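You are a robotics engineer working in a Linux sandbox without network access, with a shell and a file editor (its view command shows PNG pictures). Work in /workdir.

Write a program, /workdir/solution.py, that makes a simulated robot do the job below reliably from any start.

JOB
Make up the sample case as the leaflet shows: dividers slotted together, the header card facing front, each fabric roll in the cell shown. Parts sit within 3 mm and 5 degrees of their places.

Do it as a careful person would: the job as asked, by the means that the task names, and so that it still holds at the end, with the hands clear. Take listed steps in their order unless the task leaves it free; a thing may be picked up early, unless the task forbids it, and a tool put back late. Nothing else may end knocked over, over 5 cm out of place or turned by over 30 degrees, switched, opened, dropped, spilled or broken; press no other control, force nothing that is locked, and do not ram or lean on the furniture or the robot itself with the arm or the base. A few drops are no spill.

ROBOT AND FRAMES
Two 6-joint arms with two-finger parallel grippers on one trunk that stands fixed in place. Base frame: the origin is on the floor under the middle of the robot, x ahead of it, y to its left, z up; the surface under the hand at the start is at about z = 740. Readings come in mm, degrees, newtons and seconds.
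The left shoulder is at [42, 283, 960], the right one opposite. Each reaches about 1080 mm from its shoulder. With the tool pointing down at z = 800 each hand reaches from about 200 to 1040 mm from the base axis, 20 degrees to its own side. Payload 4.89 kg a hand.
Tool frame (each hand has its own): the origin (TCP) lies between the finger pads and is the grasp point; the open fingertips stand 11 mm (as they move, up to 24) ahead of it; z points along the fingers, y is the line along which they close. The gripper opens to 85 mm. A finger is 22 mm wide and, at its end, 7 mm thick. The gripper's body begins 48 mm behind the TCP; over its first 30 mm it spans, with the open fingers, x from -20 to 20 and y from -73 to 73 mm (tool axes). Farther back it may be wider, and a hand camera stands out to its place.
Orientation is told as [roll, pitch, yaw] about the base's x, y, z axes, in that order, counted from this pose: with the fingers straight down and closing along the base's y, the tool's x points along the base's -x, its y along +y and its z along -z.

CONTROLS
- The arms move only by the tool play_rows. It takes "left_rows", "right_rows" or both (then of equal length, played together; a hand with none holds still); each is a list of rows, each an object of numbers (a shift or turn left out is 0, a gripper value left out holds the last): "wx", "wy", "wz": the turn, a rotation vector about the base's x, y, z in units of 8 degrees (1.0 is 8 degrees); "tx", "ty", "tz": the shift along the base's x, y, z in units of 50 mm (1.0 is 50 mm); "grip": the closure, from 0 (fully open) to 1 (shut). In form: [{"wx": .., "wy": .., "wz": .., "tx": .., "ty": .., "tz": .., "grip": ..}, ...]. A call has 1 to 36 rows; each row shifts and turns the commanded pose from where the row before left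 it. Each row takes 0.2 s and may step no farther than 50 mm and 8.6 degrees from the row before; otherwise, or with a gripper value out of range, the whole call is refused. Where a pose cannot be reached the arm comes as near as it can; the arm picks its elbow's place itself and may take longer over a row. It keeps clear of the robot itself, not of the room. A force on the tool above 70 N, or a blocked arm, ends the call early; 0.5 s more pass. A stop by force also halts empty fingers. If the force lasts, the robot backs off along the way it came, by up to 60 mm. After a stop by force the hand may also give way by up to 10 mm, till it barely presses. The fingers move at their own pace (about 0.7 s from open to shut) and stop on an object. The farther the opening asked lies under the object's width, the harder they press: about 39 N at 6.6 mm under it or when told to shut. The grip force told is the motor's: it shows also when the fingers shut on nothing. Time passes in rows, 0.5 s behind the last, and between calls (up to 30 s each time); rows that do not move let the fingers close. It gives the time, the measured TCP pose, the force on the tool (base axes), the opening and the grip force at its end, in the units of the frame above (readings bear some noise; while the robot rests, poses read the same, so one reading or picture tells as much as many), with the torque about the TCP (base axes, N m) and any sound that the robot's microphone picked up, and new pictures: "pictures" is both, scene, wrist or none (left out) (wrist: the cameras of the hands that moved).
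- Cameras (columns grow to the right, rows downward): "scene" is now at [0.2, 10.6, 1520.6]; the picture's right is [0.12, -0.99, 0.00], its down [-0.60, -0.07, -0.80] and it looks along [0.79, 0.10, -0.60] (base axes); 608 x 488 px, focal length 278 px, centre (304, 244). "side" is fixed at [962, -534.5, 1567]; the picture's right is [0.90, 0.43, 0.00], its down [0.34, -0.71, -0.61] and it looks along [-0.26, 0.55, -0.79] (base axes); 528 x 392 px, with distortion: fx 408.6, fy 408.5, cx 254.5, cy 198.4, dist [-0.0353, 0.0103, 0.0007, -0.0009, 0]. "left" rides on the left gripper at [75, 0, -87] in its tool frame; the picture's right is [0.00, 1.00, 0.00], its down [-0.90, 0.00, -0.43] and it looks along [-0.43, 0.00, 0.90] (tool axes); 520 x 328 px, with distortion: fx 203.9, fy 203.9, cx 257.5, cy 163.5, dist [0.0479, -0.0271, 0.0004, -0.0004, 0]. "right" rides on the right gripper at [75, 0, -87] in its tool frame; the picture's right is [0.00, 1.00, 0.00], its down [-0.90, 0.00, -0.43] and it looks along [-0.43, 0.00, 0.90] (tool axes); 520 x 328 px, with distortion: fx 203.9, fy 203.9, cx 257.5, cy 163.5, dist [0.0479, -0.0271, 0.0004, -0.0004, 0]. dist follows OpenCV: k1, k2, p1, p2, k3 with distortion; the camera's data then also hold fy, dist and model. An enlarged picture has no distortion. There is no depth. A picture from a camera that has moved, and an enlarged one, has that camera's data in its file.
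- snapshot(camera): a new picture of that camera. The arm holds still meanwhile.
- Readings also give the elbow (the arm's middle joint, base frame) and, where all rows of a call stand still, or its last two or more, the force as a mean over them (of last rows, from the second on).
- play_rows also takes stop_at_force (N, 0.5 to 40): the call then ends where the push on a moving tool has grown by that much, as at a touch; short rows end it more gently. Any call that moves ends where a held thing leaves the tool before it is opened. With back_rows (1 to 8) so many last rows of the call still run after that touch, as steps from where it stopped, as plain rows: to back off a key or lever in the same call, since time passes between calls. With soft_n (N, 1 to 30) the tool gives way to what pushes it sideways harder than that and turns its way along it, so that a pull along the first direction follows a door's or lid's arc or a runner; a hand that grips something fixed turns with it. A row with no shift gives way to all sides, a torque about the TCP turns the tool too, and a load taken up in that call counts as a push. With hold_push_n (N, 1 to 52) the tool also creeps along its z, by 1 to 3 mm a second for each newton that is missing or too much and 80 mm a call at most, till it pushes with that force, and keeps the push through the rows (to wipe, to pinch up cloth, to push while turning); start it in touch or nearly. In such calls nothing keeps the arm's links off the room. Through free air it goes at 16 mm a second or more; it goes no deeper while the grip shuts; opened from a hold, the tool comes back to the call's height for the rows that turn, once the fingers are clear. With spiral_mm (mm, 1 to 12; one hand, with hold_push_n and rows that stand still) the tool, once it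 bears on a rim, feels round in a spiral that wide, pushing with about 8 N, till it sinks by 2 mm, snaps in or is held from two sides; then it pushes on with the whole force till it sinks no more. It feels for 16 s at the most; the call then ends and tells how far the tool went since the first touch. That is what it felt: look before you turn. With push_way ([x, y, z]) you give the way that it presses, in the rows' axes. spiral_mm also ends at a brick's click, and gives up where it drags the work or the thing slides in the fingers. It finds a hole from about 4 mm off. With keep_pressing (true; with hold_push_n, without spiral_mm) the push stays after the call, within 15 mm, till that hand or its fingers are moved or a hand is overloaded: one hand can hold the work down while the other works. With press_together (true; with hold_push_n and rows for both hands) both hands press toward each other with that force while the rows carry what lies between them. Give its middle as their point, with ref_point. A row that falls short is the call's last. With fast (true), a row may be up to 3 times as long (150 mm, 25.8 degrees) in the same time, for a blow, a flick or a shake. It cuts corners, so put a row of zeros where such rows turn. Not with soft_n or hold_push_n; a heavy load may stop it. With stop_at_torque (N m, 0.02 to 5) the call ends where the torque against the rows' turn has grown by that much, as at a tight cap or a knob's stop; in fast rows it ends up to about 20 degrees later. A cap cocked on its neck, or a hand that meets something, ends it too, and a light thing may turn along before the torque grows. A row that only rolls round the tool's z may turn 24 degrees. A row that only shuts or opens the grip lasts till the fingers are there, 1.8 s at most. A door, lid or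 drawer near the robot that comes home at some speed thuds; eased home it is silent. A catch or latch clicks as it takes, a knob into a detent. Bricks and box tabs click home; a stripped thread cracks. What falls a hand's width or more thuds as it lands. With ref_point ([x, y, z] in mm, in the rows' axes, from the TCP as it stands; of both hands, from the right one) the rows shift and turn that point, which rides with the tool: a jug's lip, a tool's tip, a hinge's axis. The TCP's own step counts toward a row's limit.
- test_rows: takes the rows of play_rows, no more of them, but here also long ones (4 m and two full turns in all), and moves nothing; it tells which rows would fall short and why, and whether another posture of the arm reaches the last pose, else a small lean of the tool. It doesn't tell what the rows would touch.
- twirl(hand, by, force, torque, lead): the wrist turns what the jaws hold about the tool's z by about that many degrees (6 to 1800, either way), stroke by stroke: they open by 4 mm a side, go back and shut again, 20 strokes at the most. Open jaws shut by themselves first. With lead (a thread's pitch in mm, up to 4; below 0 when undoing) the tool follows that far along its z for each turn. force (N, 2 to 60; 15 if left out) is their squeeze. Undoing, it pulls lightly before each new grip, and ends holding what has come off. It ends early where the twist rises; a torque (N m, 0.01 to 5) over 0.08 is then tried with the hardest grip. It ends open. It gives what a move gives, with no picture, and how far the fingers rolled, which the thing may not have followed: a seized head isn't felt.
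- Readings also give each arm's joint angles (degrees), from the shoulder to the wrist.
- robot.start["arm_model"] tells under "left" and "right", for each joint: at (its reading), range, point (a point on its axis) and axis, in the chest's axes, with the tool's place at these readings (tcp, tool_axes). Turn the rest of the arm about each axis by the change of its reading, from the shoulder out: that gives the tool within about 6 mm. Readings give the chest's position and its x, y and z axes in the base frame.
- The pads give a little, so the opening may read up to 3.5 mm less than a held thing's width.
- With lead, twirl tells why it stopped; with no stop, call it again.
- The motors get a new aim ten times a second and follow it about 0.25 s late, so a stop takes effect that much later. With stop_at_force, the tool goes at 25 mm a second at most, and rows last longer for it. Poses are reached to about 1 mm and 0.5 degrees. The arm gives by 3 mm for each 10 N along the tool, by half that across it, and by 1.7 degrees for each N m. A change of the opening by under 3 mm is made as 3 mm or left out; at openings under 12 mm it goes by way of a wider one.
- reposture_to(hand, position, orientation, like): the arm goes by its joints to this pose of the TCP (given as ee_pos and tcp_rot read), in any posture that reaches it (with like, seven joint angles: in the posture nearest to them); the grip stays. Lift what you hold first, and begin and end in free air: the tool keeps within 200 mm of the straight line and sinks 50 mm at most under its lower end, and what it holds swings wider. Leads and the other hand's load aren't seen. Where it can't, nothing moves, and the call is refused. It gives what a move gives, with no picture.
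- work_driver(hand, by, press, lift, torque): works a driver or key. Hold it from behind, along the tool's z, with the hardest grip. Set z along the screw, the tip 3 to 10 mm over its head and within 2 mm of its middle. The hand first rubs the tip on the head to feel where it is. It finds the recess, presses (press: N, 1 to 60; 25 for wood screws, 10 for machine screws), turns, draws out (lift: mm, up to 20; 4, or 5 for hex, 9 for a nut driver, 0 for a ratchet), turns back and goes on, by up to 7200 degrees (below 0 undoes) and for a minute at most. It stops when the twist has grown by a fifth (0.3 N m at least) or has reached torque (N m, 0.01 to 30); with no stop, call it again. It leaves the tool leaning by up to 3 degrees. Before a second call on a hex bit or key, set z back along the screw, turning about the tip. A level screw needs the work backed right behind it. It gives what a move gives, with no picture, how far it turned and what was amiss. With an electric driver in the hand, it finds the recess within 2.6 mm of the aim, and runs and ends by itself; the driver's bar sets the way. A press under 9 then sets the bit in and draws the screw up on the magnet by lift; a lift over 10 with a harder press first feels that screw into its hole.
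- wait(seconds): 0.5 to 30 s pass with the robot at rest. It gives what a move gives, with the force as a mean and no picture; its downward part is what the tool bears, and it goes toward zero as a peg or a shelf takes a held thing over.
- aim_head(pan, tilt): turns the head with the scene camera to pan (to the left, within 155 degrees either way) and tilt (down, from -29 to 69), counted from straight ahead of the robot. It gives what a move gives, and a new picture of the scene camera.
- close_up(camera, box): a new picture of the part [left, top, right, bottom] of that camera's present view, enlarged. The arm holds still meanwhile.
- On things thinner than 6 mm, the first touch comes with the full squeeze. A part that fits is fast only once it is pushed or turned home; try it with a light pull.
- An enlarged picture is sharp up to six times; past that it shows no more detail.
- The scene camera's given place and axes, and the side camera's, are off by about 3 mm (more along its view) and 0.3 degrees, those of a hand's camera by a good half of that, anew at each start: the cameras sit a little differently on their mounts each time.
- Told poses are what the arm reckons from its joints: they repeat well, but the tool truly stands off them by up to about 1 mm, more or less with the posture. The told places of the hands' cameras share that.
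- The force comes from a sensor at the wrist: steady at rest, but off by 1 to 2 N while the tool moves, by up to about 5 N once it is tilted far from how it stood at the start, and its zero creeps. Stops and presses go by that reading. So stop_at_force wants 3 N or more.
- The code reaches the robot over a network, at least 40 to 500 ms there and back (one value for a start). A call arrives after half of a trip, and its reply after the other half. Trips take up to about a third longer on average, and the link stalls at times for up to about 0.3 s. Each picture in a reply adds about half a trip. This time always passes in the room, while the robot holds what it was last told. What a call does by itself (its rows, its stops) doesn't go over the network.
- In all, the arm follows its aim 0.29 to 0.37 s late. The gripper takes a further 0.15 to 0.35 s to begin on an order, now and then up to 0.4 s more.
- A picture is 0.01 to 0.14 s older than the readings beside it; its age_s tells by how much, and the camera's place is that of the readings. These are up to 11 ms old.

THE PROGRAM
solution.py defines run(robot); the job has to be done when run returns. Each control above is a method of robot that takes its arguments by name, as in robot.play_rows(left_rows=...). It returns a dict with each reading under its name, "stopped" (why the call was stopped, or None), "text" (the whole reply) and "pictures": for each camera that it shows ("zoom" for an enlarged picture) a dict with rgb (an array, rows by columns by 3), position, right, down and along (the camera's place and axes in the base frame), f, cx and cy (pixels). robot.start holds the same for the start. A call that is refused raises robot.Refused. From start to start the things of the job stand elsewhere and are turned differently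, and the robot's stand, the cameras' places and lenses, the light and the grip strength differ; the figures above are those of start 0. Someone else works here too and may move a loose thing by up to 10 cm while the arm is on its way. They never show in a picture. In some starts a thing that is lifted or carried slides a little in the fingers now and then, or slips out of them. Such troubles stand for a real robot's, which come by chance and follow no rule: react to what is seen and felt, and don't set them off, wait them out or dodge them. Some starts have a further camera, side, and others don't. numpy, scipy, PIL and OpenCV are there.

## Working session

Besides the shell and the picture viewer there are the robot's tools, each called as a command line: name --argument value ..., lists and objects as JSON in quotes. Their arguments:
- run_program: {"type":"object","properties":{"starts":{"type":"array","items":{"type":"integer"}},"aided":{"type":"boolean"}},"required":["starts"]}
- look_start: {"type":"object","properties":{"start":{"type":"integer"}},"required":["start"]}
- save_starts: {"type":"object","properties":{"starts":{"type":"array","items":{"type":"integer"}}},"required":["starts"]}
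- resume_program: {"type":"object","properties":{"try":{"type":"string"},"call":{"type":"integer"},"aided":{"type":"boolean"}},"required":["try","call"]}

Start 0 reads:
t: 0.0
left_ee_pos: [650.3, 206.4, 1029.1]
left_tcp_rot: [-0.1, 0.0, -0.1]
left_ft_force: [0.0, 0.0, 0.0]
left_wrist_torque: [0.0, 0.0, 0.0]
left_finger_gap: 85.0
left_grip_force: 0.1
left_joint angles: [7.5, 18.1, 0.0, 85.6, 103.7, 89.9, 7.5]
left_elbow: [190.0, 396.2, 1364.1]
right_ee_pos: [645.0, -364.2, 1000.1]
right_tcp_rot: [0.0, 0.1, 0.1]
right_ft_force: [0.0, 0.0, 0.0]
right_wrist_torque: [0.0, 0.0, 0.0]
right_finger_gap: 85.0
right_grip_force: 0.0
right_joint angles: [-7.7, 14.0, 0.0, 95.4, 109.3, 90.0, -7.8]
right_elbow: [162.8, -427.0, 1372.2]
chest position: [0.0, 0.1, 959.9]
chest axes: [[1.0, 0.0, 0.0], [0.0, 1.0, 0.0], [0.0, 0.0, 1.0]]
head pan, tilt: [7.0, 37.2]
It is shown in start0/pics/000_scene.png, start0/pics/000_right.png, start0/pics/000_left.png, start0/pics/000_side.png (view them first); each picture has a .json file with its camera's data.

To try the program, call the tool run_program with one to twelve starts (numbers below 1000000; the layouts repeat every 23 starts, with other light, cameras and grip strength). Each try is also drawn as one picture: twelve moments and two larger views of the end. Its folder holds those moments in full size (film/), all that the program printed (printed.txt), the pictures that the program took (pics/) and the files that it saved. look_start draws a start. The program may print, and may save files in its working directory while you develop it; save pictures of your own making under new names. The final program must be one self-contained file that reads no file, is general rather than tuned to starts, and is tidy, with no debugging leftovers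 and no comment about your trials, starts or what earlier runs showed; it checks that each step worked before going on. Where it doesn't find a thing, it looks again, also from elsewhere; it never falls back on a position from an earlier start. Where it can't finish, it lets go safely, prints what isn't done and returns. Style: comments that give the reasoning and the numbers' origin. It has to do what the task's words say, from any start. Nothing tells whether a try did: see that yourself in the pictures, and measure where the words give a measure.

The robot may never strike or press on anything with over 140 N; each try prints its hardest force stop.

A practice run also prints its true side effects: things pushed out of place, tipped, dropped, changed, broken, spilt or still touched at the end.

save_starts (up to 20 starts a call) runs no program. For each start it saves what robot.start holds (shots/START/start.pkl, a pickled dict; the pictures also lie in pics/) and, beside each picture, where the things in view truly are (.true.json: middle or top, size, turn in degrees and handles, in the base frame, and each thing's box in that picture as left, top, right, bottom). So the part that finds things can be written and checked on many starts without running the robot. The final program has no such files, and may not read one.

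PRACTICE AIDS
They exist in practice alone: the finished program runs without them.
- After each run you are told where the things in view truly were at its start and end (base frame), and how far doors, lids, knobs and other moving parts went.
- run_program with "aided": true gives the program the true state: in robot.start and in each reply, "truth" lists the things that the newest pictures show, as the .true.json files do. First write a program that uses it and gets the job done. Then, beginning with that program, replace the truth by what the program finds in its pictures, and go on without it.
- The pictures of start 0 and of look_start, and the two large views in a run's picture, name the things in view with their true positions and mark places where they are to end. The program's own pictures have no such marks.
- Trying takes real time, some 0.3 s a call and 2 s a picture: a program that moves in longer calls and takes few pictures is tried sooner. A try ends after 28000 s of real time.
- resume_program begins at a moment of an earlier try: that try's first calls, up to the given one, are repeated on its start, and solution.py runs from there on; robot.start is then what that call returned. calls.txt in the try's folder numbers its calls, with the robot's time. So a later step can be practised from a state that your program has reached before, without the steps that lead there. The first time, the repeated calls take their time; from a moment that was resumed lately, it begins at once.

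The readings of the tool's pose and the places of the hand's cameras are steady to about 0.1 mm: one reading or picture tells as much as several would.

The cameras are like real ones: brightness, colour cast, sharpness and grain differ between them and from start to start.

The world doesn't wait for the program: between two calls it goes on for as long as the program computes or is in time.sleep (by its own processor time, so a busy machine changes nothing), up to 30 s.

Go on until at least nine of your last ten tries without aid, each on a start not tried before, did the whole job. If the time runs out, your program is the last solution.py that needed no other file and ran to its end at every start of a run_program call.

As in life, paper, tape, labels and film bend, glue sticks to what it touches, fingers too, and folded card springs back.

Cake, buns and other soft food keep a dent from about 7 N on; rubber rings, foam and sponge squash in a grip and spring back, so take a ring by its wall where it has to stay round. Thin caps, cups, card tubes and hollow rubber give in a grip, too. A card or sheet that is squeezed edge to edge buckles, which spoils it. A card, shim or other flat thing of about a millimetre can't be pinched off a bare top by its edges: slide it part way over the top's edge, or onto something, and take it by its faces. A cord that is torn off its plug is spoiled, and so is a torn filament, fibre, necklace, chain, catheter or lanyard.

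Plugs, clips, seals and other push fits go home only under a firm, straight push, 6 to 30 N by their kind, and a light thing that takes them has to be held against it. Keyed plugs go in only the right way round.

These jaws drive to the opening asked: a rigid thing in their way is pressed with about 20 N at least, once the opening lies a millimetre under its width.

```bash
cd /workdir; ls -laR . | head -60; nproc; free -g; python3 -c "import sys; print(sys.version)"; pip list 2>/dev/null | head -60
```

```text
.:
total 16
drwxr-xr-x  4 agent agent 4096 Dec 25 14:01 .
drwxr-xr-x 22 root  root  4096 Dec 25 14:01 ..
drwxr-xr-x  2 agent agent 4096 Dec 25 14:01 pics
drwxr-xr-x  3 agent agent 4096 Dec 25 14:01 start0

./pics:
total 8
drwxr-xr-x 2 agent agent 4096 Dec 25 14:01 .
drwxr-xr-x 4 agent agent 4096 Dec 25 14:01 ..

./start0:
total 12
drwxr-xr-x 3 agent agent 4096 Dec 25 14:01 .
drwxr-xr-x 4 agent agent 4096 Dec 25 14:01 ..
drwxr-xr-x 2 agent agent 4096 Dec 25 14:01 pics

./start0/pics:
total 1336
drwxr-xr-x 2 agent agent   4096 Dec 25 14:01 .
drwxr-xr-x 3 agent agent   4096 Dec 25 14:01 ..
-rw-r--r-- 1 agent agent    274 Jan  1  1970 000_left.json
-rw-r--r-- 1 agent agent 258596 Jan  1  1970 000_left.png
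-rw-r--r-- 1 agent agent    274 Jan  1  1970 000_right.json
-rw-r--r-- 1 agent agent 260559 Jan  1  1970 000_right.png
-rw-r--r-- 1 agent agent    189 Jan  1  1970 000_scene.json
-rw-r--r-- 1 agent agent 450947 Jan  1  1970 000_scene.png
-rw-r--r-- 1 agent agent    275 Jan  1  1970 000_side.json
-rw-r--r-- 1 agent agent 363761 Jan  1  1970 000_side.png
2
               total        used        free      shared  buff/cache   available
Mem:               3           0           3           0           0           3
Swap:              0           0           0
3.13.15 (main, Aug  5 2026, 12:25:43) [GCC 15.3.0]
```

View /workdir/start0/pics/000_scene.png

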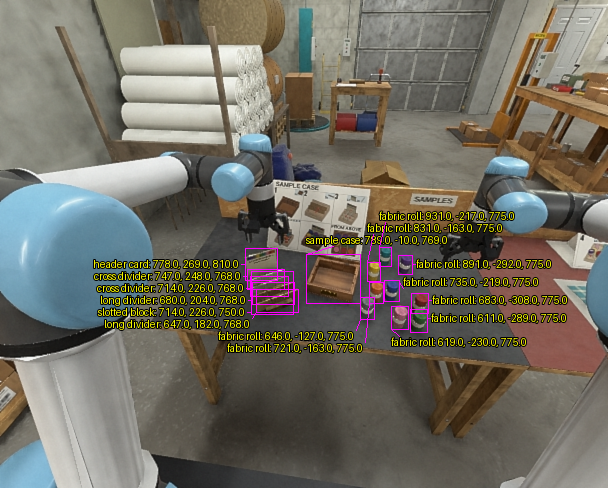

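View /workdir/start0/pics/000_right.png

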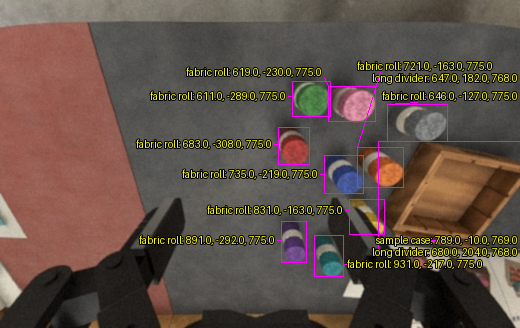

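View /workdir/start0/pics/000_left.png

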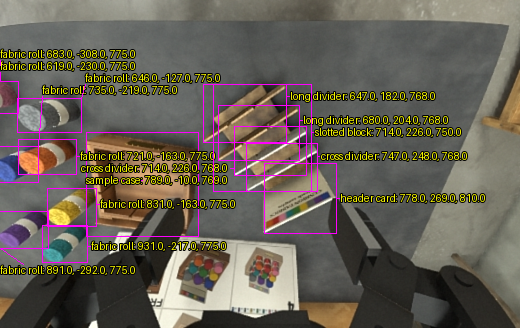

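View /workdir/start0/pics/000_side.png

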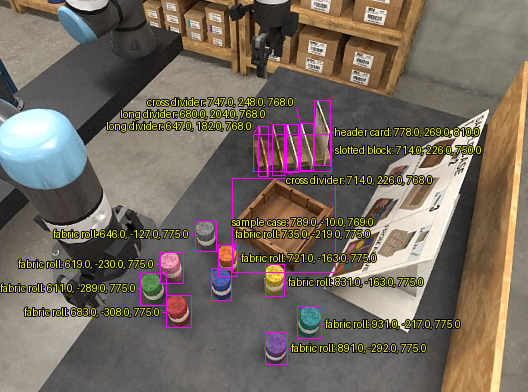

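save_starts --starts '[0,1,2,3,4,5,6,7,8,9,10,11]'

```text
shots/0: start.pkl, pics/000_scene.true.json, pics/000_right.true.json, pics/000_left.true.json, pics/000_side.true.json
shots/1: start.pkl, pics/000_scene.true.json, pics/000_right.true.json, pics/000_left.true.json, pics/000_side.true.json
shots/2: start.pkl, pics/000_scene.true.json, pics/000_right.true.json, pics/000_left.true.json, pics/000_side.true.json
shots/3: start.pkl, pics/000_scene.true.json, pics/000_right.true.json, pics/000_left.true.json, pics/000_side.true.json
shots/4: start.pkl, pics/000_scene.true.json, pics/000_right.true.json, pics/000_left.true.json, pics/000_side.true.json
shots/5: start.pkl, pics/000_scene.true.json, pics/000_right.true.json, pics/000_left.true.json, pics/000_side.true.json
shots/6: start.pkl, pics/000_scene.true.json, pics/000_right.true.json, pics/000_left.true.json, pics/000_side.true.json
shots/7: start.pkl, pics/000_scene.true.json, pics/000_right.true.json, pics/000_left.true.json, pics/000_side.true.json
shots/8: start.pkl, pics/000_scene.true.json, pics/000_right.true.json, pics/000_left.true.json, pics/000_side.true.json
shots/9: start.pkl, pics/000_scene.true.json, pics/000_right.true.json, pics/000_left.true.json, pics/000_side.true.json
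shots/10: start.pkl, pics/000_scene.true.json, pics/000_right.true.json, pics/000_left.true.json, pics/000_side.true.json
shots/11: start.pkl, pics/000_scene.true.json, pics/000_right.true.json, pics/000_left.true.json, pics/000_side.true.json
```

```bash
cd /workdir; cat start0/pics/*.json; python3 -c "
import numpy, scipy, cv2, PIL; print(numpy.__version__, scipy.__version__, cv2.__version__, PIL.__version__)"; python3 -c "import matplotlib; print(matplotlib.__version__)"
```

```text
{"position": [575.4, 206.6, 1116.5], "right": [0.0013, 1.0, -0.0011], "down": [0.9026, -0.0006, 0.4304], "along": [0.4304, -0.0015, -0.9026], "f": 203.9, "cx": 257.5, "cy": 163.5, "fy": 203.9, "dist": [0.0479, -0.0271, 0.0004, -0.0004, 0], "model": "radial", "age_s": 0.033}{"position": [569.9, -364.6, 1088.3], "right": [-0.0009, 1.0, -0.0002], "down": [0.9031, 0.0009, 0.4294], "along": [0.4294, 0.0003, -0.9031], "f": 203.9, "cx": 257.5, "cy": 163.5, "fy": 203.9, "dist": [0.0479, -0.0271, 0.0004, -0.0004, 0], "model": "radial", "age_s": 0.035}{"position": [0.2, 10.6, 1520.6], "right": [0.122, -0.9925, 0.0], "down": [-0.5995, -0.0737, -0.797], "along": [0.791, 0.0973, -0.604], "f": 277.7, "cx": 304.0, "cy": 244.0, "age_s": 0.043}{"position": [962.0, -534.5, 1567.0], "right": [0.9021, 0.4314, 0.0], "down": [0.3407, -0.7124, -0.6135], "along": [-0.2647, 0.5535, -0.7897], "f": 408.6, "cx": 254.5, "cy": 198.4, "fy": 408.5, "dist": [-0.0353, 0.0103, 0.0007, -0.0009, 0], "model": "radial", "age_s": 0.071}2.3.5 1.16.1 4.12.0 12.3.0Traceback (most recent call last):
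  File "<string>", line 1, in <module>
    import matplotlib; print(matplotlib.__version__)
    ^^^^^^^^^^^^^^^^^
ModuleNotFoundError: No module named 'matplotlib'
```

save_starts --starts '[12,13,14,15,16,17,18,19,20,21,22]'

```text
shots/12: start.pkl, pics/000_scene.true.json, pics/000_right.true.json, pics/000_left.true.json, pics/000_side.true.json
shots/13: start.pkl, pics/000_scene.true.json, pics/000_right.true.json, pics/000_left.true.json, pics/000_side.true.json
shots/14: start.pkl, pics/000_scene.true.json, pics/000_right.true.json, pics/000_left.true.json, pics/000_side.true.json
shots/15: start.pkl, pics/000_scene.true.json, pics/000_right.true.json, pics/000_left.true.json, pics/000_side.true.json
shots/16: start.pkl, pics/000_scene.true.json, pics/000_right.true.json, pics/000_left.true.json, pics/000_side.true.json
shots/17: start.pkl, pics/000_scene.true.json, pics/000_right.true.json, pics/000_left.true.json, pics/000_side.true.json
shots/18: start.pkl, pics/000_scene.true.json, pics/000_right.true.json, pics/000_left.true.json, pics/000_side.true.json
shots/19: start.pkl, pics/000_scene.true.json, pics/000_right.true.json, pics/000_left.true.json, pics/000_side.true.json
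shots/20: start.pkl, pics/000_scene.true.json, pics/000_right.true.json, pics/000_left.true.json, pics/000_side.true.json
shots/21: start.pkl, pics/000_scene.true.json, pics/000_right.true.json, pics/000_left.true.json, pics/000_side.true.json
shots/22: start.pkl, pics/000_scene.true.json, pics/000_right.true.json, pics/000_left.true.json, pics/000_side.true.json
```

```bash
cd /workdir; ls shots/0/pics; cat shots/0/pics/000_scene.true.json; python3 -c "
import pickle
d=pickle.load(open('shots/0/start.pkl','rb'))
for k,v in d.items():
    if k=='pictures':
        for c,p in v.items(): print(c,{kk:(vv.shape if kk=='rgb' else vv) for kk,vv in p.items()})
    else: print(k,repr(v))
"
```

```text
000_left.json
000_left.png
000_left.true.json
000_right.json
000_right.png
000_right.true.json
000_scene.json
000_scene.png
000_scene.true.json
000_side.json
000_side.png
000_side.true.json
{"time_s": 0.0, "things": [{"name": "sample case", "centre": [789.0, -10.0, 769.0], "size": [172.0, 170.0, 59.0], "yaw": -101.0, "tilt": 0, "foot_top_z": [740.0, 799.0], "box": [306, 254, 360, 303]}, {"name": "long divider", "centre": [647.0, 182.0, 768.0], "size": [159.0, 3.0, 40.0], "yaw": -57.0, "tilt": 0, "foot_top_z": [748.0, 788.0], "box": [256, 289, 298, 312]}, {"name": "cross divider", "centre": [714.0, 226.0, 768.0], "size": [147.0, 3.0, 40.0], "yaw": -57.0, "tilt": 0, "foot_top_z": [748.0, 788.0], "box": [250, 276, 288, 296]}, {"name": "long divider", "centre": [680.0, 204.0, 768.0], "size": [159.0, 3.0, 40.0], "yaw": -57.0, "tilt": 0, "foot_top_z": [748.0, 788.0], "box": [252, 282, 294, 304]}, {"name": "cross divider", "centre": [747.0, 248.0, 768.0], "size": [147.0, 3.0, 40.0], "yaw": -57.0, "tilt": 0, "foot_top_z": [748.0, 788.0], "box": [247, 269, 284, 289]}, {"name": "header card",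 "centre": [778.0, 269.0, 810.0], "size": [120.0, 3.0, 125.0], "yaw": -57.0, "tilt": 3, "foot_top_z": [748.0, 873.0], "box": [245, 248, 277, 280]}, {"name": "fabric roll", "centre": [735.0, -219.0, 775.0], "size": [40.0, 40.0, 70.0], "yaw": -89.0, "tilt": 0, "foot_top_z": [740.0, 810.0], "box": [384, 280, 399, 301]}, {"name": "fabric roll", "centre": [891.0, -292.0, 775.0], "size": [40.0, 40.0, 70.0], "yaw": -79.0, "tilt": 0, "foot_top_z": [740.0, 810.0], "box": [398, 255, 412, 274]}, {"name": "fabric roll", "centre": [646.0, -127.0, 775.0], "size": [40.0, 40.0, 70.0], "yaw": -95.0, "tilt": 0, "foot_top_z": [740.0, 810.0], "box": [360, 297, 374, 319]}, {"name": "fabric roll", "centre": [831.0, -163.0, 775.0], "size": [40.0, 40.0, 70.0], "yaw": -94.0, "tilt": 0, "foot_top_z": [740.0, 810.0], "box": [367, 262, 380, 281]}, {"name": "fabric roll", "centre": [611.0, -289.0, 775.0], "size": [40.0, 40.0, 70.0], "yaw": -86.0, "tilt": 0, "foot_top_z": [740.0, 810.0], "box": [410, 309, 427, 332]}, {"name": "fabric roll", "centre": [931.0, -217.0, 775.0], "size": [40.0, 40.0, 70.0], "yaw": -113.0, "tilt": 0, "foot_top_z": [740.0, 810.0], "box": [379, 247, 391, 266]}, {"name": "fabric roll", "centre": [619.0, -230.0, 775.0], "size": [40.0, 40.0, 70.0], "yaw": -87.0, "tilt": 0, "foot_top_z": [740.0, 810.0], "box": [391, 306, 408, 329]}, {"name": "fabric roll", "centre": [683.0, -308.0, 775.0], "size": [40.0, 40.0, 70.0], "yaw": 111.0, "tilt": 0, "foot_top_z": [740.0, 810.0], "box": [411, 293, 428, 313]}, {"name": "fabric roll", "centre": [721.0, -163.0, 775.0], "size": [40.0, 40.0, 70.0], "yaw": -92.0, "tilt": 0, "foot_top_z": [740.0, 810.0], "box": [369, 282, 383, 303]}, {"name": "slotted block", "centre": [714.0, 226.0, 750.0], "size": [100.0, 200.0, 20.0], "yaw": -57.0, "tilt": 0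, "foot_top_z": [740.0, 760.0], "box": [251, 271, 293, 314]}]}stopped None
text 't: 0.0\nleft_ee_pos: [650.3, 206.4, 1029.1]\nleft_tcp_rot: [-0.1, 0.0, -0.1]\nleft_ft_force: [0.0, 0.0, 0.0]\nleft_wrist_torque: [0.0, 0.0, 0.0]\nleft_finger_gap: 85.0\nleft_grip_force: 0.1\nleft_joint angles: [7.5, 18.1, 0.0, 85.6, 103.7, 89.9, 7.5]\nleft_elbow: [190.0, 396.2, 1364.1]\nright_ee_pos: [645.0, -364.2, 1000.1]\nright_tcp_rot: [0.0, 0.1, 0.1]\nright_ft_force: [0.0, 0.0, 0.0]\nright_wrist_torque: [0.0, 0.0, 0.0]\nright_finger_gap: 85.0\nright_grip_force: 0.0\nright_joint angles: [-7.7, 14.0, 0.0, 95.4, 109.3, 90.0, -7.8]\nright_elbow: [162.8, -427.0, 1372.2]\nchest position: [0.0, 0.1, 959.9]\nchest axes: [[1.0, 0.0, 0.0], [0.0, 1.0, 0.0], [0.0, 0.0, 1.0]]\nhead pan, tilt: [7.0, 37.2]'
t 0.0
left_ee_pos [650.3, 206.4, 1029.1]
left_tcp_rot [-0.1, 0.0, -0.1]
left_ft_force [0.0, 0.0, 0.0]
left_wrist_torque [0.0, 0.0, 0.0]
left_finger_gap 85.0
left_grip_force 0.1
left_joint angles [7.5, 18.1, 0.0, 85.6, 103.7, 89.9, 7.5]
left_elbow [190.0, 396.2, 1364.1]
right_ee_pos [645.0, -364.2, 1000.1]
right_tcp_rot [0.0, 0.1, 0.1]
right_ft_force [0.0, 0.0, 0.0]
right_wrist_torque [0.0, 0.0, 0.0]
right_finger_gap 85.0
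right_grip_force 0.0
right_joint angles [-7.7, 14.0, 0.0, 95.4, 109.3, 90.0, -7.8]
right_elbow [162.8, -427.0, 1372.2]
chest position [0.0, 0.1, 959.9]
chest axes [[1.0, 0.0, 0.0], [0.0, 1.0, 0.0], [0.0, 0.0, 1.0]]
head pan, tilt [7.0, 37.2]
scene {'position': array([2.0000e-01, 1.0600e+01, 1.5206e+03]), 'right': array([ 0.122 , -0.9925,  0.    ]), 'down': array([-0.5995, -0.0737, -0.797 ]), 'along': array([ 0.791 ,  0.0973, -0.604 ]), 'f': 277.7, 'cx': 304.0, 'cy': 244.0, 'age_s': 0.043, 'rgb': (488, 608, 3)}
right {'position': array([ 569.9, -364.6, 1088.3]), 'right': array([-9.e-04,  1.e+00, -2.e-04]), 'down': array([9.031e-01, 9.000e-04, 4.294e-01]), 'along': array([ 4.294e-01,  3.000e-04, -9.031e-01]), 'f': 203.9, 'cx': 257.5, 'cy': 163.5, 'fy': 203.9, 'dist': array([ 0.0479, -0.0271,  0.0004, -0.0004,  0.    ]), 'model': 'radial', 'age_s': 0.035, 'rgb': (328, 520, 3)}
left {'position': array([ 575.4,  206.6, 1116.5]), 'right': array([ 0.0013,  1.    , -0.0011]), 'down': array([ 9.026e-01, -6.000e-04,  4.304e-01]), 'along': array([ 0.4304, -0.0015, -0.9026]), 'f': 203.9, 'cx': 257.5, 'cy': 163.5, 'fy': 203.9, 'dist': array([ 0.0479, -0.0271,  0.0004, -0.0004,  0.    ]), 'model': 'radial', 'age_s': 0.033, 'rgb': (328, 520, 3)}
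side {'position': array([ 962. , -534.5, 1567. ]), 'right': array([0.9021, 0.4314, 0.    ]), 'down': array([ 0.3407, -0.7124, -0.6135]), 'along': array([-0.2647,  0.5535, -0.7897]), 'f': 408.6, 'cx': 254.5, 'cy': 198.4, 'fy': 408.5, 'dist': array([-0.0353,  0.0103,  0.0007, -0.0009,  0.    ]), 'model': 'radial', 'age_s': 0.071, 'rgb': (392, 528, 3)}
arm_model {'left': {'at': [7.52, 18.11, 0.0, 85.6, 103.73, 89.94, 7.47], 'range': [[-170.0, 170.0], [-95.0, 112.0], [0.0, 0.0], [2.0, 164.0], [-66.0, 273.0], [-170.0, 170.0], [-175.0, 175.0]], 'point': [[60.0, 420.0, 0.0], [41.9, 283.2, 0.0], [41.9, 283.2, 0.0], [190.1, 395.8, 403.9], [567.6, 345.9, 311.0], [551.0, 220.0, 311.0], [650.2, 206.8, 211.1]], 'axis': [[0.0, 0.0, -1.0], [0.1309, 0.9914, 0.0], [0.0, 0.0, 0.0], [0.1309, 0.9914, 0.0], [-0.1309, -0.9914, 0.0], [0.9914, -0.1309, 0.0003], [-0.0001, 0.001, 1.0]], 'slides': [False, False, False, False, False, False, False], 'tcp': [650.2, 206.6, 69.0], 'tool_axes': [[-1.0, 0.001, -0.0001], [0.001, 1.0, -0.001], [0.0001, -0.001, -1.0]]}, 'right': {'at': [-7.74, 13.96, 0.0, 95.42, 109.33, 90.0, -7.81], 'range': [[-170.0, 170.0], [-95.0, 112.0], [0.0, 0.0], [2.0, 164.0], [-66.0, 273.0], [-170.0, 170.0], [-175.0, 175.0]], 'point': [[60.0, -420.0, 0.0], [78.6, -283.3, 0.0], [78.6, -283.3, 0.0], [162.5, -426.9, 412.5], [528.9, -476.7, 282.4], [546.0, -350.8, 282.4], [645.0, -364.3, 182.3]], 'axis': [[0.0, 0.0, 1.0], [0.1347, 0.9909, 0.0], [0.0, 0.0, 0.0], [0.1347, 0.9909, 0.0], [-0.1347, -0.9909, 0.0], [-0.9909, 0.1347, 0.001], [-0.001, 0.0002, -1.0]], 'slides': [False, False, False, False, False, False, False], 'tcp': [644.9, -364.3, 40.2], 'tool_axes': [[-1.0, -0.0011, 0.001], [-0.0011, 1.0, 0.0002], [-0.001, 0.0002, -1.0]]}}
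```

```bash
cd /workdir; cat > show_truth.py <<'E'
import json,pickle,glob,numpy as np
for s in range(23):
    d=pickle.load(open(f'shots/{s}/start.pkl','rb'))
    t=json.load(open(f'shots/{s}/pics/000_scene.true.json'))['things']
    print('==',s,list(d['pictures']),'chest',d['chest position'],'L',d['left_ee_pos'],'R',d['right_ee_pos'],'head',d['head pan, tilt'], 'f',d['pictures']['scene']['f'],d['pictures']['left']['f'],d['pictures']['scene']['position'])
    for th in t:
        if th['name']!='fabric roll': print('   ',th['name'],th['centre'],th['size'],th['yaw'],th['tilt'],th['foot_top_z'])
    print('    rolls',[tuple(int(v) for v in th['centre'][:2]) for th in t if th['name']=='fabric roll'], set(tuple(th['size']) for th in t if th['name']=='fabric roll'))
E
python3 show_truth.py
```

```text
== 0 ['scene', 'right', 'left', 'side'] chest [0.0, 0.1, 959.9] L [650.3, 206.4, 1029.1] R [645.0, -364.2, 1000.1] head [7.0, 37.2] f 277.7 203.9 [2.0000e-01 1.0600e+01 1.5206e+03]
    sample case [789.0, -10.0, 769.0] [172.0, 170.0, 59.0] -101.0 0 [740.0, 799.0]
    long divider [647.0, 182.0, 768.0] [159.0, 3.0, 40.0] -57.0 0 [748.0, 788.0]
    cross divider [714.0, 226.0, 768.0] [147.0, 3.0, 40.0] -57.0 0 [748.0, 788.0]
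    long divider [680.0, 204.0, 768.0] [159.0, 3.0, 40.0] -57.0 0 [748.0, 788.0]
    cross divider [747.0, 248.0, 768.0] [147.0, 3.0, 40.0] -57.0 0 [748.0, 788.0]
    header card [778.0, 269.0, 810.0] [120.0, 3.0, 125.0] -57.0 3 [748.0, 873.0]
    slotted block [714.0, 226.0, 750.0] [100.0, 200.0, 20.0] -57.0 0 [740.0, 760.0]
    rolls [(735, -219), (891, -292), (646, -127), (831, -163), (611, -289), (931, -217), (619, -230), (683, -308), (721, -163)] {(40.0, 40.0, 70.0)}
== 1 ['scene', 'right', 'left', 'side'] chest [-0.0, -0.2, 960.0] L [517.1, 216.9, 1096.5] R [608.0, -296.7, 1030.8] head [-14.8, 37.5] f 231.4 203.9 [  -2.3  -22.2 1520.1]
    sample case [785.0, 23.0, 769.0] [172.0, 170.0, 59.0] -87.0 0 [740.0, 799.0]
    long divider [791.0, 243.0, 768.0] [159.0, 3.0, 40.0] -90.0 0 [748.0, 788.0]
    cross divider [871.0, 243.0, 768.0] [147.0, 3.0, 40.0] -90.0 0 [748.0, 788.0]
    long divider [831.0, 243.0, 768.0] [159.0, 3.0, 40.0] -90.0 0 [748.0, 788.0]
    cross divider [911.0, 243.0, 768.0] [147.0, 3.0, 40.0] -90.0 0 [748.0, 788.0]
    header card [948.0, 243.0, 810.0] [120.0, 3.0, 125.0] -90.0 3 [748.0, 873.0]
    rolls [(792, -208), (890, -324), (641, -59), (946, -117), (670, -266), (976, -184), (668, -153), (803, -332), (837, -143)] {(40.0, 40.0, 70.0)}
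== 2 ['scene', 'right', 'left', 'side'] chest [-0.1, 0.1, 959.9] L [572.3, 223.2, 1097.0] R [541.9, -143.5, 1058.6] head [8.9, 44.0] f 315.4 203.9 [  -4.8   12.8 1510.5]
    sample case [835.0, 128.0, 769.0] [172.0, 170.0, 59.0] 91.0 0 [740.0, 799.0]
    long divider [762.0, 384.0, 768.0] [159.0, 3.0, 40.0] -111.0 0 [748.0, 788.0]
    cross divider [836.0, 355.0, 768.0] [147.0, 3.0, 40.0] -111.0 0 [748.0, 788.0]
    long divider [799.0, 369.0, 768.0] [159.0, 3.0, 40.0] -111.0 0 [748.0, 788.0]
    cross divider [874.0, 340.0, 768.0] [147.0, 3.0, 40.0] -111.0 0 [748.0, 788.0]
    header card [908.0, 326.0, 810.0] [120.0, 3.0, 125.0] -111.0 3 [748.0, 873.0]
    rolls [(928, -131), (940, -195), (791, -114), (934, -30), (630, -189), (857, -118), (706, -152), (825, -190), (681, -28)] {(40.0, 40.0, 70.0)}
== 3 ['scene', 'right', 'left', 'side'] chest [-0.1, -0.0, 960.0] L [494.0, 263.8, 1089.7] R [653.1, -246.2, 1018.9] head [9.4, 34.4] f 282.6 203.9 [1.1000e+00 1.4500e+01 1.5247e+03]
    sample case [852.0, 106.0, 769.0] [172.0, 170.0, 59.0] -90.0 0 [740.0, 799.0]
    long divider [844.0, 379.0, 768.0] [159.0, 3.0, 40.0] -123.0 0 [748.0, 788.0]
    cross divider [911.0, 335.0, 768.0] [147.0, 3.0, 40.0] -123.0 0 [748.0, 788.0]
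    long divider [877.0, 357.0, 768.0] [159.0, 3.0, 40.0] -123.0 0 [748.0, 788.0]
    cross divider [944.0, 313.0, 768.0] [147.0, 3.0, 40.0] -123.0 0 [748.0, 788.0]
    header card [975.0, 293.0, 810.0] [120.0, 3.0, 125.0] -123.0 3 [748.0, 873.0]
    rolls [(811, -133), (883, -230), (622, 56), (896, -58), (648, -190), (988, -103), (723, -130), (812, -236), (821, -51)] {(40.0, 40.0, 70.0)}
== 4 ['scene', 'right', 'left', 'side'] chest [-0.0, -0.1, 959.8] L [407.7, 575.1, 1111.3] R [604.3, -350.8, 1047.8] head [-12.0, 33.9] f 278.3 203.9 [ 7.0000e-01 -1.8300e+01  1.5255e+03]
    sample case [830.0, -20.0, 769.0] [172.0, 170.0, 59.0] -89.0 0 [740.0, 799.0]
    long divider [773.0, 182.0, 768.0] [159.0, 3.0, 40.0] -76.0 0 [748.0, 788.0]
    cross divider [850.0, 202.0, 768.0] [147.0, 3.0, 40.0] -76.0 0 [748.0, 788.0]
    long divider [811.0, 192.0, 768.0] [159.0, 3.0, 40.0] -76.0 0 [748.0, 788.0]
    cross divider [889.0, 212.0, 768.0] [147.0, 3.0, 40.0] -76.0 0 [748.0, 788.0]
    header card [925.0, 221.0, 810.0] [120.0, 3.0, 125.0] -76.0 3 [748.0, 873.0]
    rolls [(866, -278), (920, -337), (756, -171), (925, -166), (702, -255), (927, -253), (780, -320), (856, -375), (826, -219)] {(40.0, 40.0, 70.0)}
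== 5 ['scene', 'right', 'left', 'side'] chest [0.2, -0.2, 960.2] L [560.2, 240.7, 1020.9] R [594.8, -251.4, 1007.4] head [0.6, 43.1] f 280.5 203.9 [-3.2000e+00  8.0000e-01  1.5118e+03]
    sample case [890.0, 70.0, 769.0] [172.0, 170.0, 59.0] -96.0 0 [740.0, 799.0]
    long divider [697.0, 263.0, 768.0] [159.0, 3.0, 40.0] -81.0 0 [748.0, 788.0]
    cross divider [776.0, 277.0, 768.0] [147.0, 3.0, 40.0] -81.0 0 [748.0, 788.0]
    long divider [736.0, 270.0, 768.0] [159.0, 3.0, 40.0] -81.0 0 [748.0, 788.0]
    cross divider [815.0, 283.0, 768.0] [147.0, 3.0, 40.0] -81.0 0 [748.0, 788.0]
    header card [852.0, 289.0, 810.0] [120.0, 3.0, 125.0] -81.0 3 [748.0, 873.0]
    slotted block [776.0, 277.0, 750.0] [100.0, 200.0, 20.0] -81.0 0 [740.0, 760.0]
    rolls [(849, -165), (1019, -153), (676, 29), (946, -110), (690, -257), (917, -176), (763, -178), (928, -246), (788, -91)] {(40.0, 40.0, 70.0)}
== 6 ['scene', 'right', 'left', 'side'] chest [-0.0, 0.1, 960.1] L [546.8, 121.4, 992.4] R [623.6, -450.6, 1051.3] head [-7.6, 38.7] f 244.2 203.9 [-8.0000e-01 -1.1400e+01  1.5183e+03]
    sample case [818.0, -58.0, 769.0] [172.0, 170.0, 59.0] 85.0 0 [740.0, 799.0]
    long divider [744.0, 189.0, 768.0] [159.0, 3.0, 40.0] -114.0 0 [748.0, 788.0]
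    cross divider [816.0, 156.0, 768.0] [147.0, 3.0, 40.0] -114.0 0 [748.0, 788.0]
    long divider [780.0, 172.0, 768.0] [159.0, 3.0, 40.0] -114.0 0 [748.0, 788.0]
    cross divider [853.0, 139.0, 768.0] [147.0, 3.0, 40.0] -114.0 0 [748.0, 788.0]
    header card [887.0, 124.0, 810.0] [120.0, 3.0, 125.0] -114.0 3 [748.0, 873.0]
    slotted block [816.0, 156.0, 750.0] [100.0, 200.0, 20.0] -114.0 0 [740.0, 760.0]
    rolls [(839, -283), (1022, -294), (756, -199), (921, -198), (746, -340), (938, -311), (672, -196), (839, -353), (823, -207)] {(40.0, 40.0, 70.0)}
== 7 ['scene', 'right', 'left', 'side'] chest [0.0, -0.1, 959.8] L [680.5, 180.9, 1014.0] R [659.4, -433.2, 1083.2] head [-6.4, 42.4] f 263.3 203.9 [  -3.2   -9.3 1512.7]
    sample case [853.0, -20.0, 769.0] [172.0, 170.0, 59.0] -90.0 0 [740.0, 799.0]
    long divider [827.0, 200.0, 768.0] [159.0, 3.0, 40.0] -92.0 0 [748.0, 788.0]
    cross divider [907.0, 197.0, 768.0] [147.0, 3.0, 40.0] -92.0 0 [748.0, 788.0]
    long divider [867.0, 198.0, 768.0] [159.0, 3.0, 40.0] -92.0 0 [748.0, 788.0]
    cross divider [947.0, 196.0, 768.0] [147.0, 3.0, 40.0] -92.0 0 [748.0, 788.0]
    header card [984.0, 195.0, 810.0] [120.0, 3.0, 125.0] -92.0 3 [748.0, 873.0]
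    slotted block [907.0, 197.0, 750.0] [100.0, 200.0, 20.0] -92.0 0 [740.0, 760.0]
    rolls [(856, -271), (984, -352), (704, -183), (930, -172), (733, -370), (987, -253), (677, -250), (867, -377), (766, -211)] {(40.0, 40.0, 70.0)}
== 8 ['scene', 'right', 'left', 'side'] chest [0.0, -0.2, 959.9] L [627.2, 223.8, 1002.0] R [638.2, -382.3, 1055.0] head [-6.4, 33.9] f 299.3 203.9 [   2.1   -9.9 1525.6]
    sample case [888.0, -57.0, 769.0] [172.0, 170.0, 59.0] -92.0 0 [740.0, 799.0]
    long divider [669.0, 155.0, 768.0] [159.0, 3.0, 40.0] -94.0 0 [748.0, 788.0]
    cross divider [748.0, 150.0, 768.0] [147.0, 3.0, 40.0] -94.0 0 [748.0, 788.0]
    long divider [708.0, 153.0, 768.0] [159.0, 3.0, 40.0] -94.0 0 [748.0, 788.0]
    cross divider [788.0, 147.0, 768.0] [147.0, 3.0, 40.0] -94.0 0 [748.0, 788.0]
    header card [825.0, 144.0, 810.0] [120.0, 3.0, 125.0] -94.0 3 [748.0, 873.0]
    slotted block [748.0, 150.0, 750.0] [100.0, 200.0, 20.0] -94.0 0 [740.0, 760.0]
    rolls [(862, -279), (1041, -343), (705, -190), (913, -213), (716, -360), (976, -186), (715, -250), (832, -367), (817, -205)] {(40.0, 40.0, 70.0)}
== 9 ['scene', 'right', 'left', 'side'] chest [0.1, -0.1, 960.1] L [605.9, 242.5, 1002.5] R [574.1, -351.7, 1009.7] head [2.9, 38.1] f 266.9 203.9 [1.0000e-01 4.3000e+00 1.5191e+03]
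    sample case [832.0, 8.0, 769.0] [172.0, 170.0, 59.0] -103.0 0 [740.0, 799.0]
    long divider [754.0, 269.0, 768.0] [159.0, 3.0, 40.0] -121.0 0 [748.0, 788.0]
    cross divider [822.0, 227.0, 768.0] [147.0, 3.0, 40.0] -121.0 0 [748.0, 788.0]
    long divider [788.0, 248.0, 768.0] [159.0, 3.0, 40.0] -121.0 0 [748.0, 788.0]
    cross divider [857.0, 207.0, 768.0] [147.0, 3.0, 40.0] -121.0 0 [748.0, 788.0]
    header card [888.0, 187.0, 810.0] [120.0, 3.0, 125.0] -121.0 3 [748.0, 873.0]
    slotted block [822.0, 227.0, 750.0] [100.0, 200.0, 20.0] -121.0 0 [740.0, 760.0]
    rolls [(865, -239), (937, -320), (747, -152), (914, -164), (663, -238), (931, -235), (688, -110), (751, -305), (842, -144)] {(40.0, 40.0, 70.0)}
== 10 ['scene', 'right', 'left', 'side'] chest [-0.1, -0.1, 960.0] L [571.5, 259.0, 1037.9] R [542.7, -299.8, 1069.0] head [-6.4, 35.7] f 265.4 203.9 [ 1.1000e+00 -9.8000e+00  1.5228e+03]
    sample case [821.0, 20.0, 769.0] [172.0, 170.0, 59.0] -91.0 0 [740.0, 799.0]
    long divider [726.0, 236.0, 768.0] [159.0, 3.0, 40.0] -89.0 0 [748.0, 788.0]
    cross divider [806.0, 237.0, 768.0] [147.0, 3.0, 40.0] -89.0 0 [748.0, 788.0]
    long divider [766.0, 237.0, 768.0] [159.0, 3.0, 40.0] -89.0 0 [748.0, 788.0]
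    cross divider [846.0, 238.0, 768.0] [147.0, 3.0, 40.0] -89.0 0 [748.0, 788.0]
    header card [884.0, 238.0, 810.0] [120.0, 3.0, 125.0] -89.0 3 [748.0, 873.0]
    slotted block [806.0, 237.0, 750.0] [100.0, 200.0, 20.0] -89.0 0 [740.0, 760.0]
    rolls [(857, -221), (932, -278), (667, -62), (985, -107), (693, -209), (1014, -178), (734, -114), (841, -332), (818, -139)] {(40.0, 40.0, 70.0)}
== 11 ['scene', 'right', 'left', 'side'] chest [-0.1, -0.0, 960.1] L [592.2, 269.2, 1073.6] R [517.5, -214.8, 1076.8] head [4.2, 36.6] f 241.9 203.9 [9.0000e-01 6.3000e+00 1.5214e+03]
    sample case [768.0, 19.0, 769.0] [172.0, 170.0, 59.0] -97.0 0 [740.0, 799.0]
    long divider [588.0, 241.0, 768.0] [159.0, 3.0, 40.0] -87.0 0 [748.0, 788.0]
    cross divider [668.0, 245.0, 768.0] [147.0, 3.0, 40.0] -87.0 0 [748.0, 788.0]
    long divider [628.0, 243.0, 768.0] [159.0, 3.0, 40.0] -87.0 0 [748.0, 788.0]
    cross divider [708.0, 247.0, 768.0] [147.0, 3.0, 40.0] -87.0 0 [748.0, 788.0]
    header card [745.0, 249.0, 810.0] [120.0, 3.0, 125.0] -87.0 3 [748.0, 873.0]
    slotted block [668.0, 245.0, 750.0] [100.0, 200.0, 20.0] -87.0 0 [740.0, 760.0]
    rolls [(747, -197), (865, -306), (609, -120), (838, -138), (593, -285), (828, -208), (588, -207), (672, -300), (766, -127)] {(40.0, 40.0, 70.0)}
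== 12 ['scene', 'right', 'left', 'side'] chest [-0.0, -0.1, 960.0] L [546.1, 124.0, 1074.7] R [601.1, -356.9, 1076.1] head [-11.2, 47.8] f 255.3 203.9 [  -8.5  -15.3 1505.2]
    sample case [855.0, -25.0, 769.0] [172.0, 170.0, 59.0] -95.0 0 [740.0, 799.0]
    long divider [793.0, 187.0, 768.0] [159.0, 3.0, 40.0] -103.0 0 [748.0, 788.0]
    cross divider [871.0, 170.0, 768.0] [147.0, 3.0, 40.0] -103.0 0 [748.0, 788.0]
    long divider [832.0, 178.0, 768.0] [159.0, 3.0, 40.0] -103.0 0 [748.0, 788.0]
    cross divider [910.0, 161.0, 768.0] [147.0, 3.0, 40.0] -103.0 0 [748.0, 788.0]
    header card [946.0, 153.0, 810.0] [120.0, 3.0, 125.0] -103.0 3 [748.0, 873.0]
    rolls [(867, -258), (1004, -248), (777, -179), (931, -165), (721, -308), (936, -265), (702, -213), (964, -355), (850, -158)] {(40.0, 40.0, 70.0)}
== 13 ['scene', 'right', 'left', 'side'] chest [-0.0, 0.0, 960.0] L [574.4, 274.8, 990.9] R [607.8, -235.5, 1008.6] head [-3.5, 43.3] f 299.5 203.9 [  -3.5   -5.1 1511.5]
    sample case [823.0, 11.0, 769.0] [172.0, 170.0, 59.0] -84.0 0 [740.0, 799.0]
    long divider [748.0, 224.0, 768.0] [159.0, 3.0, 40.0] -105.0 0 [748.0, 788.0]
    cross divider [825.0, 203.0, 768.0] [147.0, 3.0, 40.0] -105.0 0 [748.0, 788.0]
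    long divider [787.0, 213.0, 768.0] [159.0, 3.0, 40.0] -105.0 0 [748.0, 788.0]
    cross divider [864.0, 192.0, 768.0] [147.0, 3.0, 40.0] -105.0 0 [748.0, 788.0]
    header card [900.0, 183.0, 810.0] [120.0, 3.0, 125.0] -105.0 3 [748.0, 873.0]
    slotted block [825.0, 203.0, 750.0] [100.0, 200.0, 20.0] -105.0 0 [740.0, 760.0]
    rolls [(865, -230), (1041, -216), (772, -146), (973, -70), (750, -330), (927, -236), (706, -141), (839, -330), (927, -152)] {(40.0, 40.0, 70.0)}
== 14 ['scene', 'right', 'left', 'side'] chest [-0.2, 0.1, 960.0] L [554.8, 256.9, 1089.6] R [661.7, -261.9, 1052.7] head [-4.5, 41.6] f 310.1 203.9 [  -2.4   -6.5 1513.9]
    sample case [874.0, 62.0, 769.0] [172.0, 170.0, 59.0] -108.0 0 [740.0, 799.0]
    long divider [808.0, 276.0, 768.0] [159.0, 3.0, 40.0] -97.0 0 [748.0, 788.0]
    cross divider [887.0, 266.0, 768.0] [147.0, 3.0, 40.0] -97.0 0 [748.0, 788.0]
    long divider [848.0, 271.0, 768.0] [159.0, 3.0, 40.0] -97.0 0 [748.0, 788.0]
    cross divider [927.0, 260.0, 768.0] [147.0, 3.0, 40.0] -97.0 0 [748.0, 788.0]
    header card [964.0, 256.0, 810.0] [120.0, 3.0, 125.0] -97.0 3 [748.0, 873.0]
    rolls [(859, -169), (826, -314), (722, -16), (974, -87), (672, -144), (950, -190), (773, -175), (748, -267), (790, -90)] {(40.0, 40.0, 70.0)}
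== 15 ['scene', 'right', 'left', 'side'] chest [-0.0, 0.1, 960.0] L [597.6, 392.9, 1090.7] R [670.6, -232.0, 1041.5] head [5.2, 38.0] f 232.4 203.9 [  -0.     7.8 1519.3]
    sample case [795.0, 113.0, 769.0] [172.0, 170.0, 59.0] -92.0 0 [740.0, 799.0]
    long divider [716.0, 313.0, 768.0] [159.0, 3.0, 40.0] -87.0 0 [748.0, 788.0]
    cross divider [796.0, 317.0, 768.0] [147.0, 3.0, 40.0] -87.0 0 [748.0, 788.0]
    long divider [756.0, 315.0, 768.0] [159.0, 3.0, 40.0] -87.0 0 [748.0, 788.0]
    cross divider [836.0, 319.0, 768.0] [147.0, 3.0, 40.0] -87.0 0 [748.0, 788.0]
    header card [873.0, 320.0, 810.0] [120.0, 3.0, 125.0] -87.0 3 [748.0, 873.0]
    slotted block [796.0, 317.0, 750.0] [100.0, 200.0, 20.0] -87.0 0 [740.0, 760.0]
    rolls [(766, -127), (857, -193), (674, -53), (837, -20), (584, -73), (834, -83), (557, 4), (652, -178), (757, -15)] {(40.0, 40.0, 70.0)}
== 16 ['scene', 'right', 'left', 'side'] chest [-0.0, 0.1, 959.9] L [681.7, 378.9, 1076.7] R [585.5, -150.2, 992.2] head [8.1, 44.6] f 254.8 203.9 [  -5.1   11.5 1509.6]
    sample case [851.0, 157.0, 769.0] [172.0, 170.0, 59.0] -105.0 0 [740.0, 799.0]
    long divider [676.0, 355.0, 768.0] [159.0, 3.0, 40.0] -63.0 0 [748.0, 788.0]
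    cross divider [747.0, 392.0, 768.0] [147.0, 3.0, 40.0] -63.0 0 [748.0, 788.0]
    long divider [711.0, 374.0, 768.0] [159.0, 3.0, 40.0] -63.0 0 [748.0, 788.0]
    cross divider [783.0, 410.0, 768.0] [147.0, 3.0, 40.0] -63.0 0 [748.0, 788.0]
    header card [816.0, 427.0, 810.0] [120.0, 3.0, 125.0] -63.0 3 [748.0, 873.0]
    slotted block [747.0, 392.0, 750.0] [100.0, 200.0, 20.0] -63.0 0 [740.0, 760.0]
    rolls [(794, -84), (931, -142), (687, 76), (894, -1), (713, -157), (897, -66), (617, 17), (791, -171), (738, -17)] {(40.0, 40.0, 70.0)}
== 17 ['scene', 'right', 'left', 'side'] chest [-0.0, -0.1, 960.1] L [554.2, 214.4, 1046.0] R [545.7, -350.9, 1017.0] head [-3.6, 37.9] f 267.6 203.9 [ 2.0000e-01 -5.3000e+00  1.5195e+03]
    sample case [824.0, -31.0, 769.0] [172.0, 170.0, 59.0] -83.0 0 [740.0, 799.0]
    long divider [782.0, 164.0, 768.0] [159.0, 3.0, 40.0] -77.0 0 [748.0, 788.0]
    cross divider [860.0, 182.0, 768.0] [147.0, 3.0, 40.0] -77.0 0 [748.0, 788.0]
    long divider [821.0, 173.0, 768.0] [159.0, 3.0, 40.0] -77.0 0 [748.0, 788.0]
    cross divider [899.0, 191.0, 768.0] [147.0, 3.0, 40.0] -77.0 0 [748.0, 788.0]
    header card [935.0, 199.0, 810.0] [120.0, 3.0, 125.0] -77.0 3 [748.0, 873.0]
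    slotted block [860.0, 182.0, 750.0] [100.0, 200.0, 20.0] -77.0 0 [740.0, 760.0]
    rolls [(857, -265), (930, -386), (687, -123), (968, -166), (713, -261), (953, -248), (764, -192), (866, -331), (897, -183)] {(40.0, 40.0, 70.0)}
== 18 ['scene', 'right', 'left', 'side'] chest [0.0, 0.1, 960.2] L [571.5, 239.6, 1008.5] R [678.3, -230.2, 1008.9] head [4.0, 44.3] f 282.3 203.9 [  -4.3    5.7 1510. ]
    sample case [843.0, 126.0, 769.0] [172.0, 170.0, 59.0] 93.0 0 [740.0, 799.0]
    long divider [795.0, 342.0, 768.0] [159.0, 3.0, 40.0] -97.0 0 [748.0, 788.0]
    cross divider [875.0, 332.0, 768.0] [147.0, 3.0, 40.0] -97.0 0 [748.0, 788.0]
    long divider [835.0, 337.0, 768.0] [159.0, 3.0, 40.0] -97.0 0 [748.0, 788.0]
    cross divider [914.0, 328.0, 768.0] [147.0, 3.0, 40.0] -97.0 0 [748.0, 788.0]
    header card [951.0, 323.0, 810.0] [120.0, 3.0, 125.0] -97.0 3 [748.0, 873.0]
    slotted block [875.0, 332.0, 750.0] [100.0, 200.0, 20.0] -97.0 0 [740.0, 760.0]
    rolls [(796, -132), (892, -210), (636, 85), (912, -41), (634, -56), (889, -132), (705, -88), (803, -219), (832, -26)] {(40.0, 40.0, 70.0)}
== 19 ['scene', 'right', 'left', 'side'] chest [0.1, 0.1, 960.0] L [723.6, 288.0, 997.7] R [600.6, -222.3, 1044.8] head [5.1, 42.9] f 295.9 203.9 [  -3.3    7.4 1512.2]
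    sample case [831.0, 51.0, 769.0] [172.0, 170.0, 59.0] -98.0 0 [740.0, 799.0]
    long divider [663.0, 281.0, 768.0] [159.0, 3.0, 40.0] -96.0 0 [748.0, 788.0]
    cross divider [742.0, 272.0, 768.0] [147.0, 3.0, 40.0] -96.0 0 [748.0, 788.0]
    long divider [703.0, 276.0, 768.0] [159.0, 3.0, 40.0] -96.0 0 [748.0, 788.0]
    cross divider [782.0, 267.0, 768.0] [147.0, 3.0, 40.0] -96.0 0 [748.0, 788.0]
    header card [819.0, 263.0, 810.0] [120.0, 3.0, 125.0] -96.0 3 [748.0, 873.0]
    slotted block [742.0, 272.0, 750.0] [100.0, 200.0, 20.0] -96.0 0 [740.0, 760.0]
    rolls [(849, -173), (991, -266), (721, -111), (990, -14), (745, -242), (934, -136), (780, -117), (867, -275), (842, -110)] {(40.0, 40.0, 70.0)}
== 20 ['scene', 'right', 'left', 'side'] chest [-0.1, -0.1, 960.2] L [507.0, 239.0, 1075.0] R [585.0, -294.0, 1063.7] head [-0.4, 45.4] f 290.0 203.9 [-5.0000e+00 -6.0000e-01  1.5085e+03]
    sample case [764.0, 74.0, 769.0] [172.0, 170.0, 59.0] -96.0 0 [740.0, 799.0]
    long divider [681.0, 298.0, 768.0] [159.0, 3.0, 40.0] -104.0 0 [748.0, 788.0]
    cross divider [759.0, 278.0, 768.0] [147.0, 3.0, 40.0] -104.0 0 [748.0, 788.0]
    long divider [720.0, 288.0, 768.0] [159.0, 3.0, 40.0] -104.0 0 [748.0, 788.0]
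    cross divider [797.0, 268.0, 768.0] [147.0, 3.0, 40.0] -104.0 0 [748.0, 788.0]
    header card [833.0, 259.0, 810.0] [120.0, 3.0, 125.0] -104.0 3 [748.0, 873.0]
    slotted block [759.0, 278.0, 750.0] [100.0, 200.0, 20.0] -104.0 0 [740.0, 760.0]
    rolls [(800, -169), (872, -256), (635, -72), (908, 19), (667, -170), (891, -168), (737, -154), (760, -256), (848, -77)] {(40.0, 40.0, 70.0)}
== 21 ['scene', 'right', 'left', 'side'] chest [0.1, -0.1, 959.9] L [523.7, 201.0, 1043.8] R [510.0, -232.6, 1076.2] head [5.1, 43.2] f 226.8 203.9 [  -3.6    7.4 1511.5]
    sample case [842.0, 121.0, 769.0] [172.0, 170.0, 59.0] -100.0 0 [740.0, 799.0]
    long divider [711.0, 382.0, 768.0] [159.0, 3.0, 40.0] -111.0 0 [748.0, 788.0]
    cross divider [786.0, 353.0, 768.0] [147.0, 3.0, 40.0] -111.0 0 [748.0, 788.0]
    long divider [748.0, 368.0, 768.0] [159.0, 3.0, 40.0] -111.0 0 [748.0, 788.0]
    cross divider [823.0, 339.0, 768.0] [147.0, 3.0, 40.0] -111.0 0 [748.0, 788.0]
    header card [858.0, 326.0, 810.0] [120.0, 3.0, 125.0] -111.0 3 [748.0, 873.0]
    slotted block [786.0, 353.0, 750.0] [100.0, 200.0, 20.0] -111.0 0 [740.0, 760.0]
    rolls [(816, -106), (985, -86), (695, -21), (906, -60), (748, -264), (878, -160), (687, -152), (839, -236), (764, -27)] {(40.0, 40.0, 70.0)}
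== 22 ['scene', 'right', 'left', 'side'] chest [0.1, 0.0, 960.0] L [567.4, 173.3, 1089.4] R [697.3, -388.9, 1015.5] head [-5.5, 38.1] f 241.5 203.9 [-1.0000e-01 -8.3000e+00  1.5191e+03]
    sample case [801.0, 43.0, 769.0] [172.0, 170.0, 59.0] -12.0 0 [740.0, 799.0]
    long divider [680.0, 269.0, 768.0] [159.0, 3.0, 40.0] -88.0 0 [748.0, 788.0]
    cross divider [760.0, 272.0, 768.0] [147.0, 3.0, 40.0] -88.0 0 [748.0, 788.0]
    long divider [720.0, 271.0, 768.0] [159.0, 3.0, 40.0] -88.0 0 [748.0, 788.0]
    cross divider [800.0, 273.0, 768.0] [147.0, 3.0, 40.0] -88.0 0 [748.0, 788.0]
    header card [837.0, 275.0, 810.0] [120.0, 3.0, 125.0] -88.0 3 [748.0, 873.0]
    slotted block [760.0, 272.0, 750.0] [100.0, 200.0, 20.0] -88.0 0 [740.0, 760.0]
    rolls [(845, -181), (943, -266), (706, -99), (913, -112), (733, -242), (908, -184), (775, -130), (854, -256), (842, -96)] {(40.0, 40.0, 70.0)}
```

```bash
cd /workdir; cat > solution.py <<'E'
import numpy as np
def run(robot):
    r=robot.close_up(camera='scene', box=[260,170,380,266])
    print(r['text']); p=r['pictures']['zoom']; print({k:(v.shape if k=='rgb' else v) for k,v in p.items()})
    r=robot.close_up(camera='scene', box=[290,240,380,312])
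    r=robot.close_up(camera='scene', box=[225,240,315,320])
    r=robot.close_up(camera='scene', box=[345,240,450,335])
    r=robot.close_up(camera='side', box=[225,170,345,280])
    r=robot.close_up(camera='side', box=[240,95,345,180])
    r=robot.close_up(camera='left', box=[190,70,350,240])
    p=r['pictures']['zoom']; print({k:(v.shape if k=='rgb' else v) for k,v in p.items()})
    r=robot.close_up(camera='right', box=[380,130,520,280])
    print(dir(robot))
E
```

```text
(no output)
```

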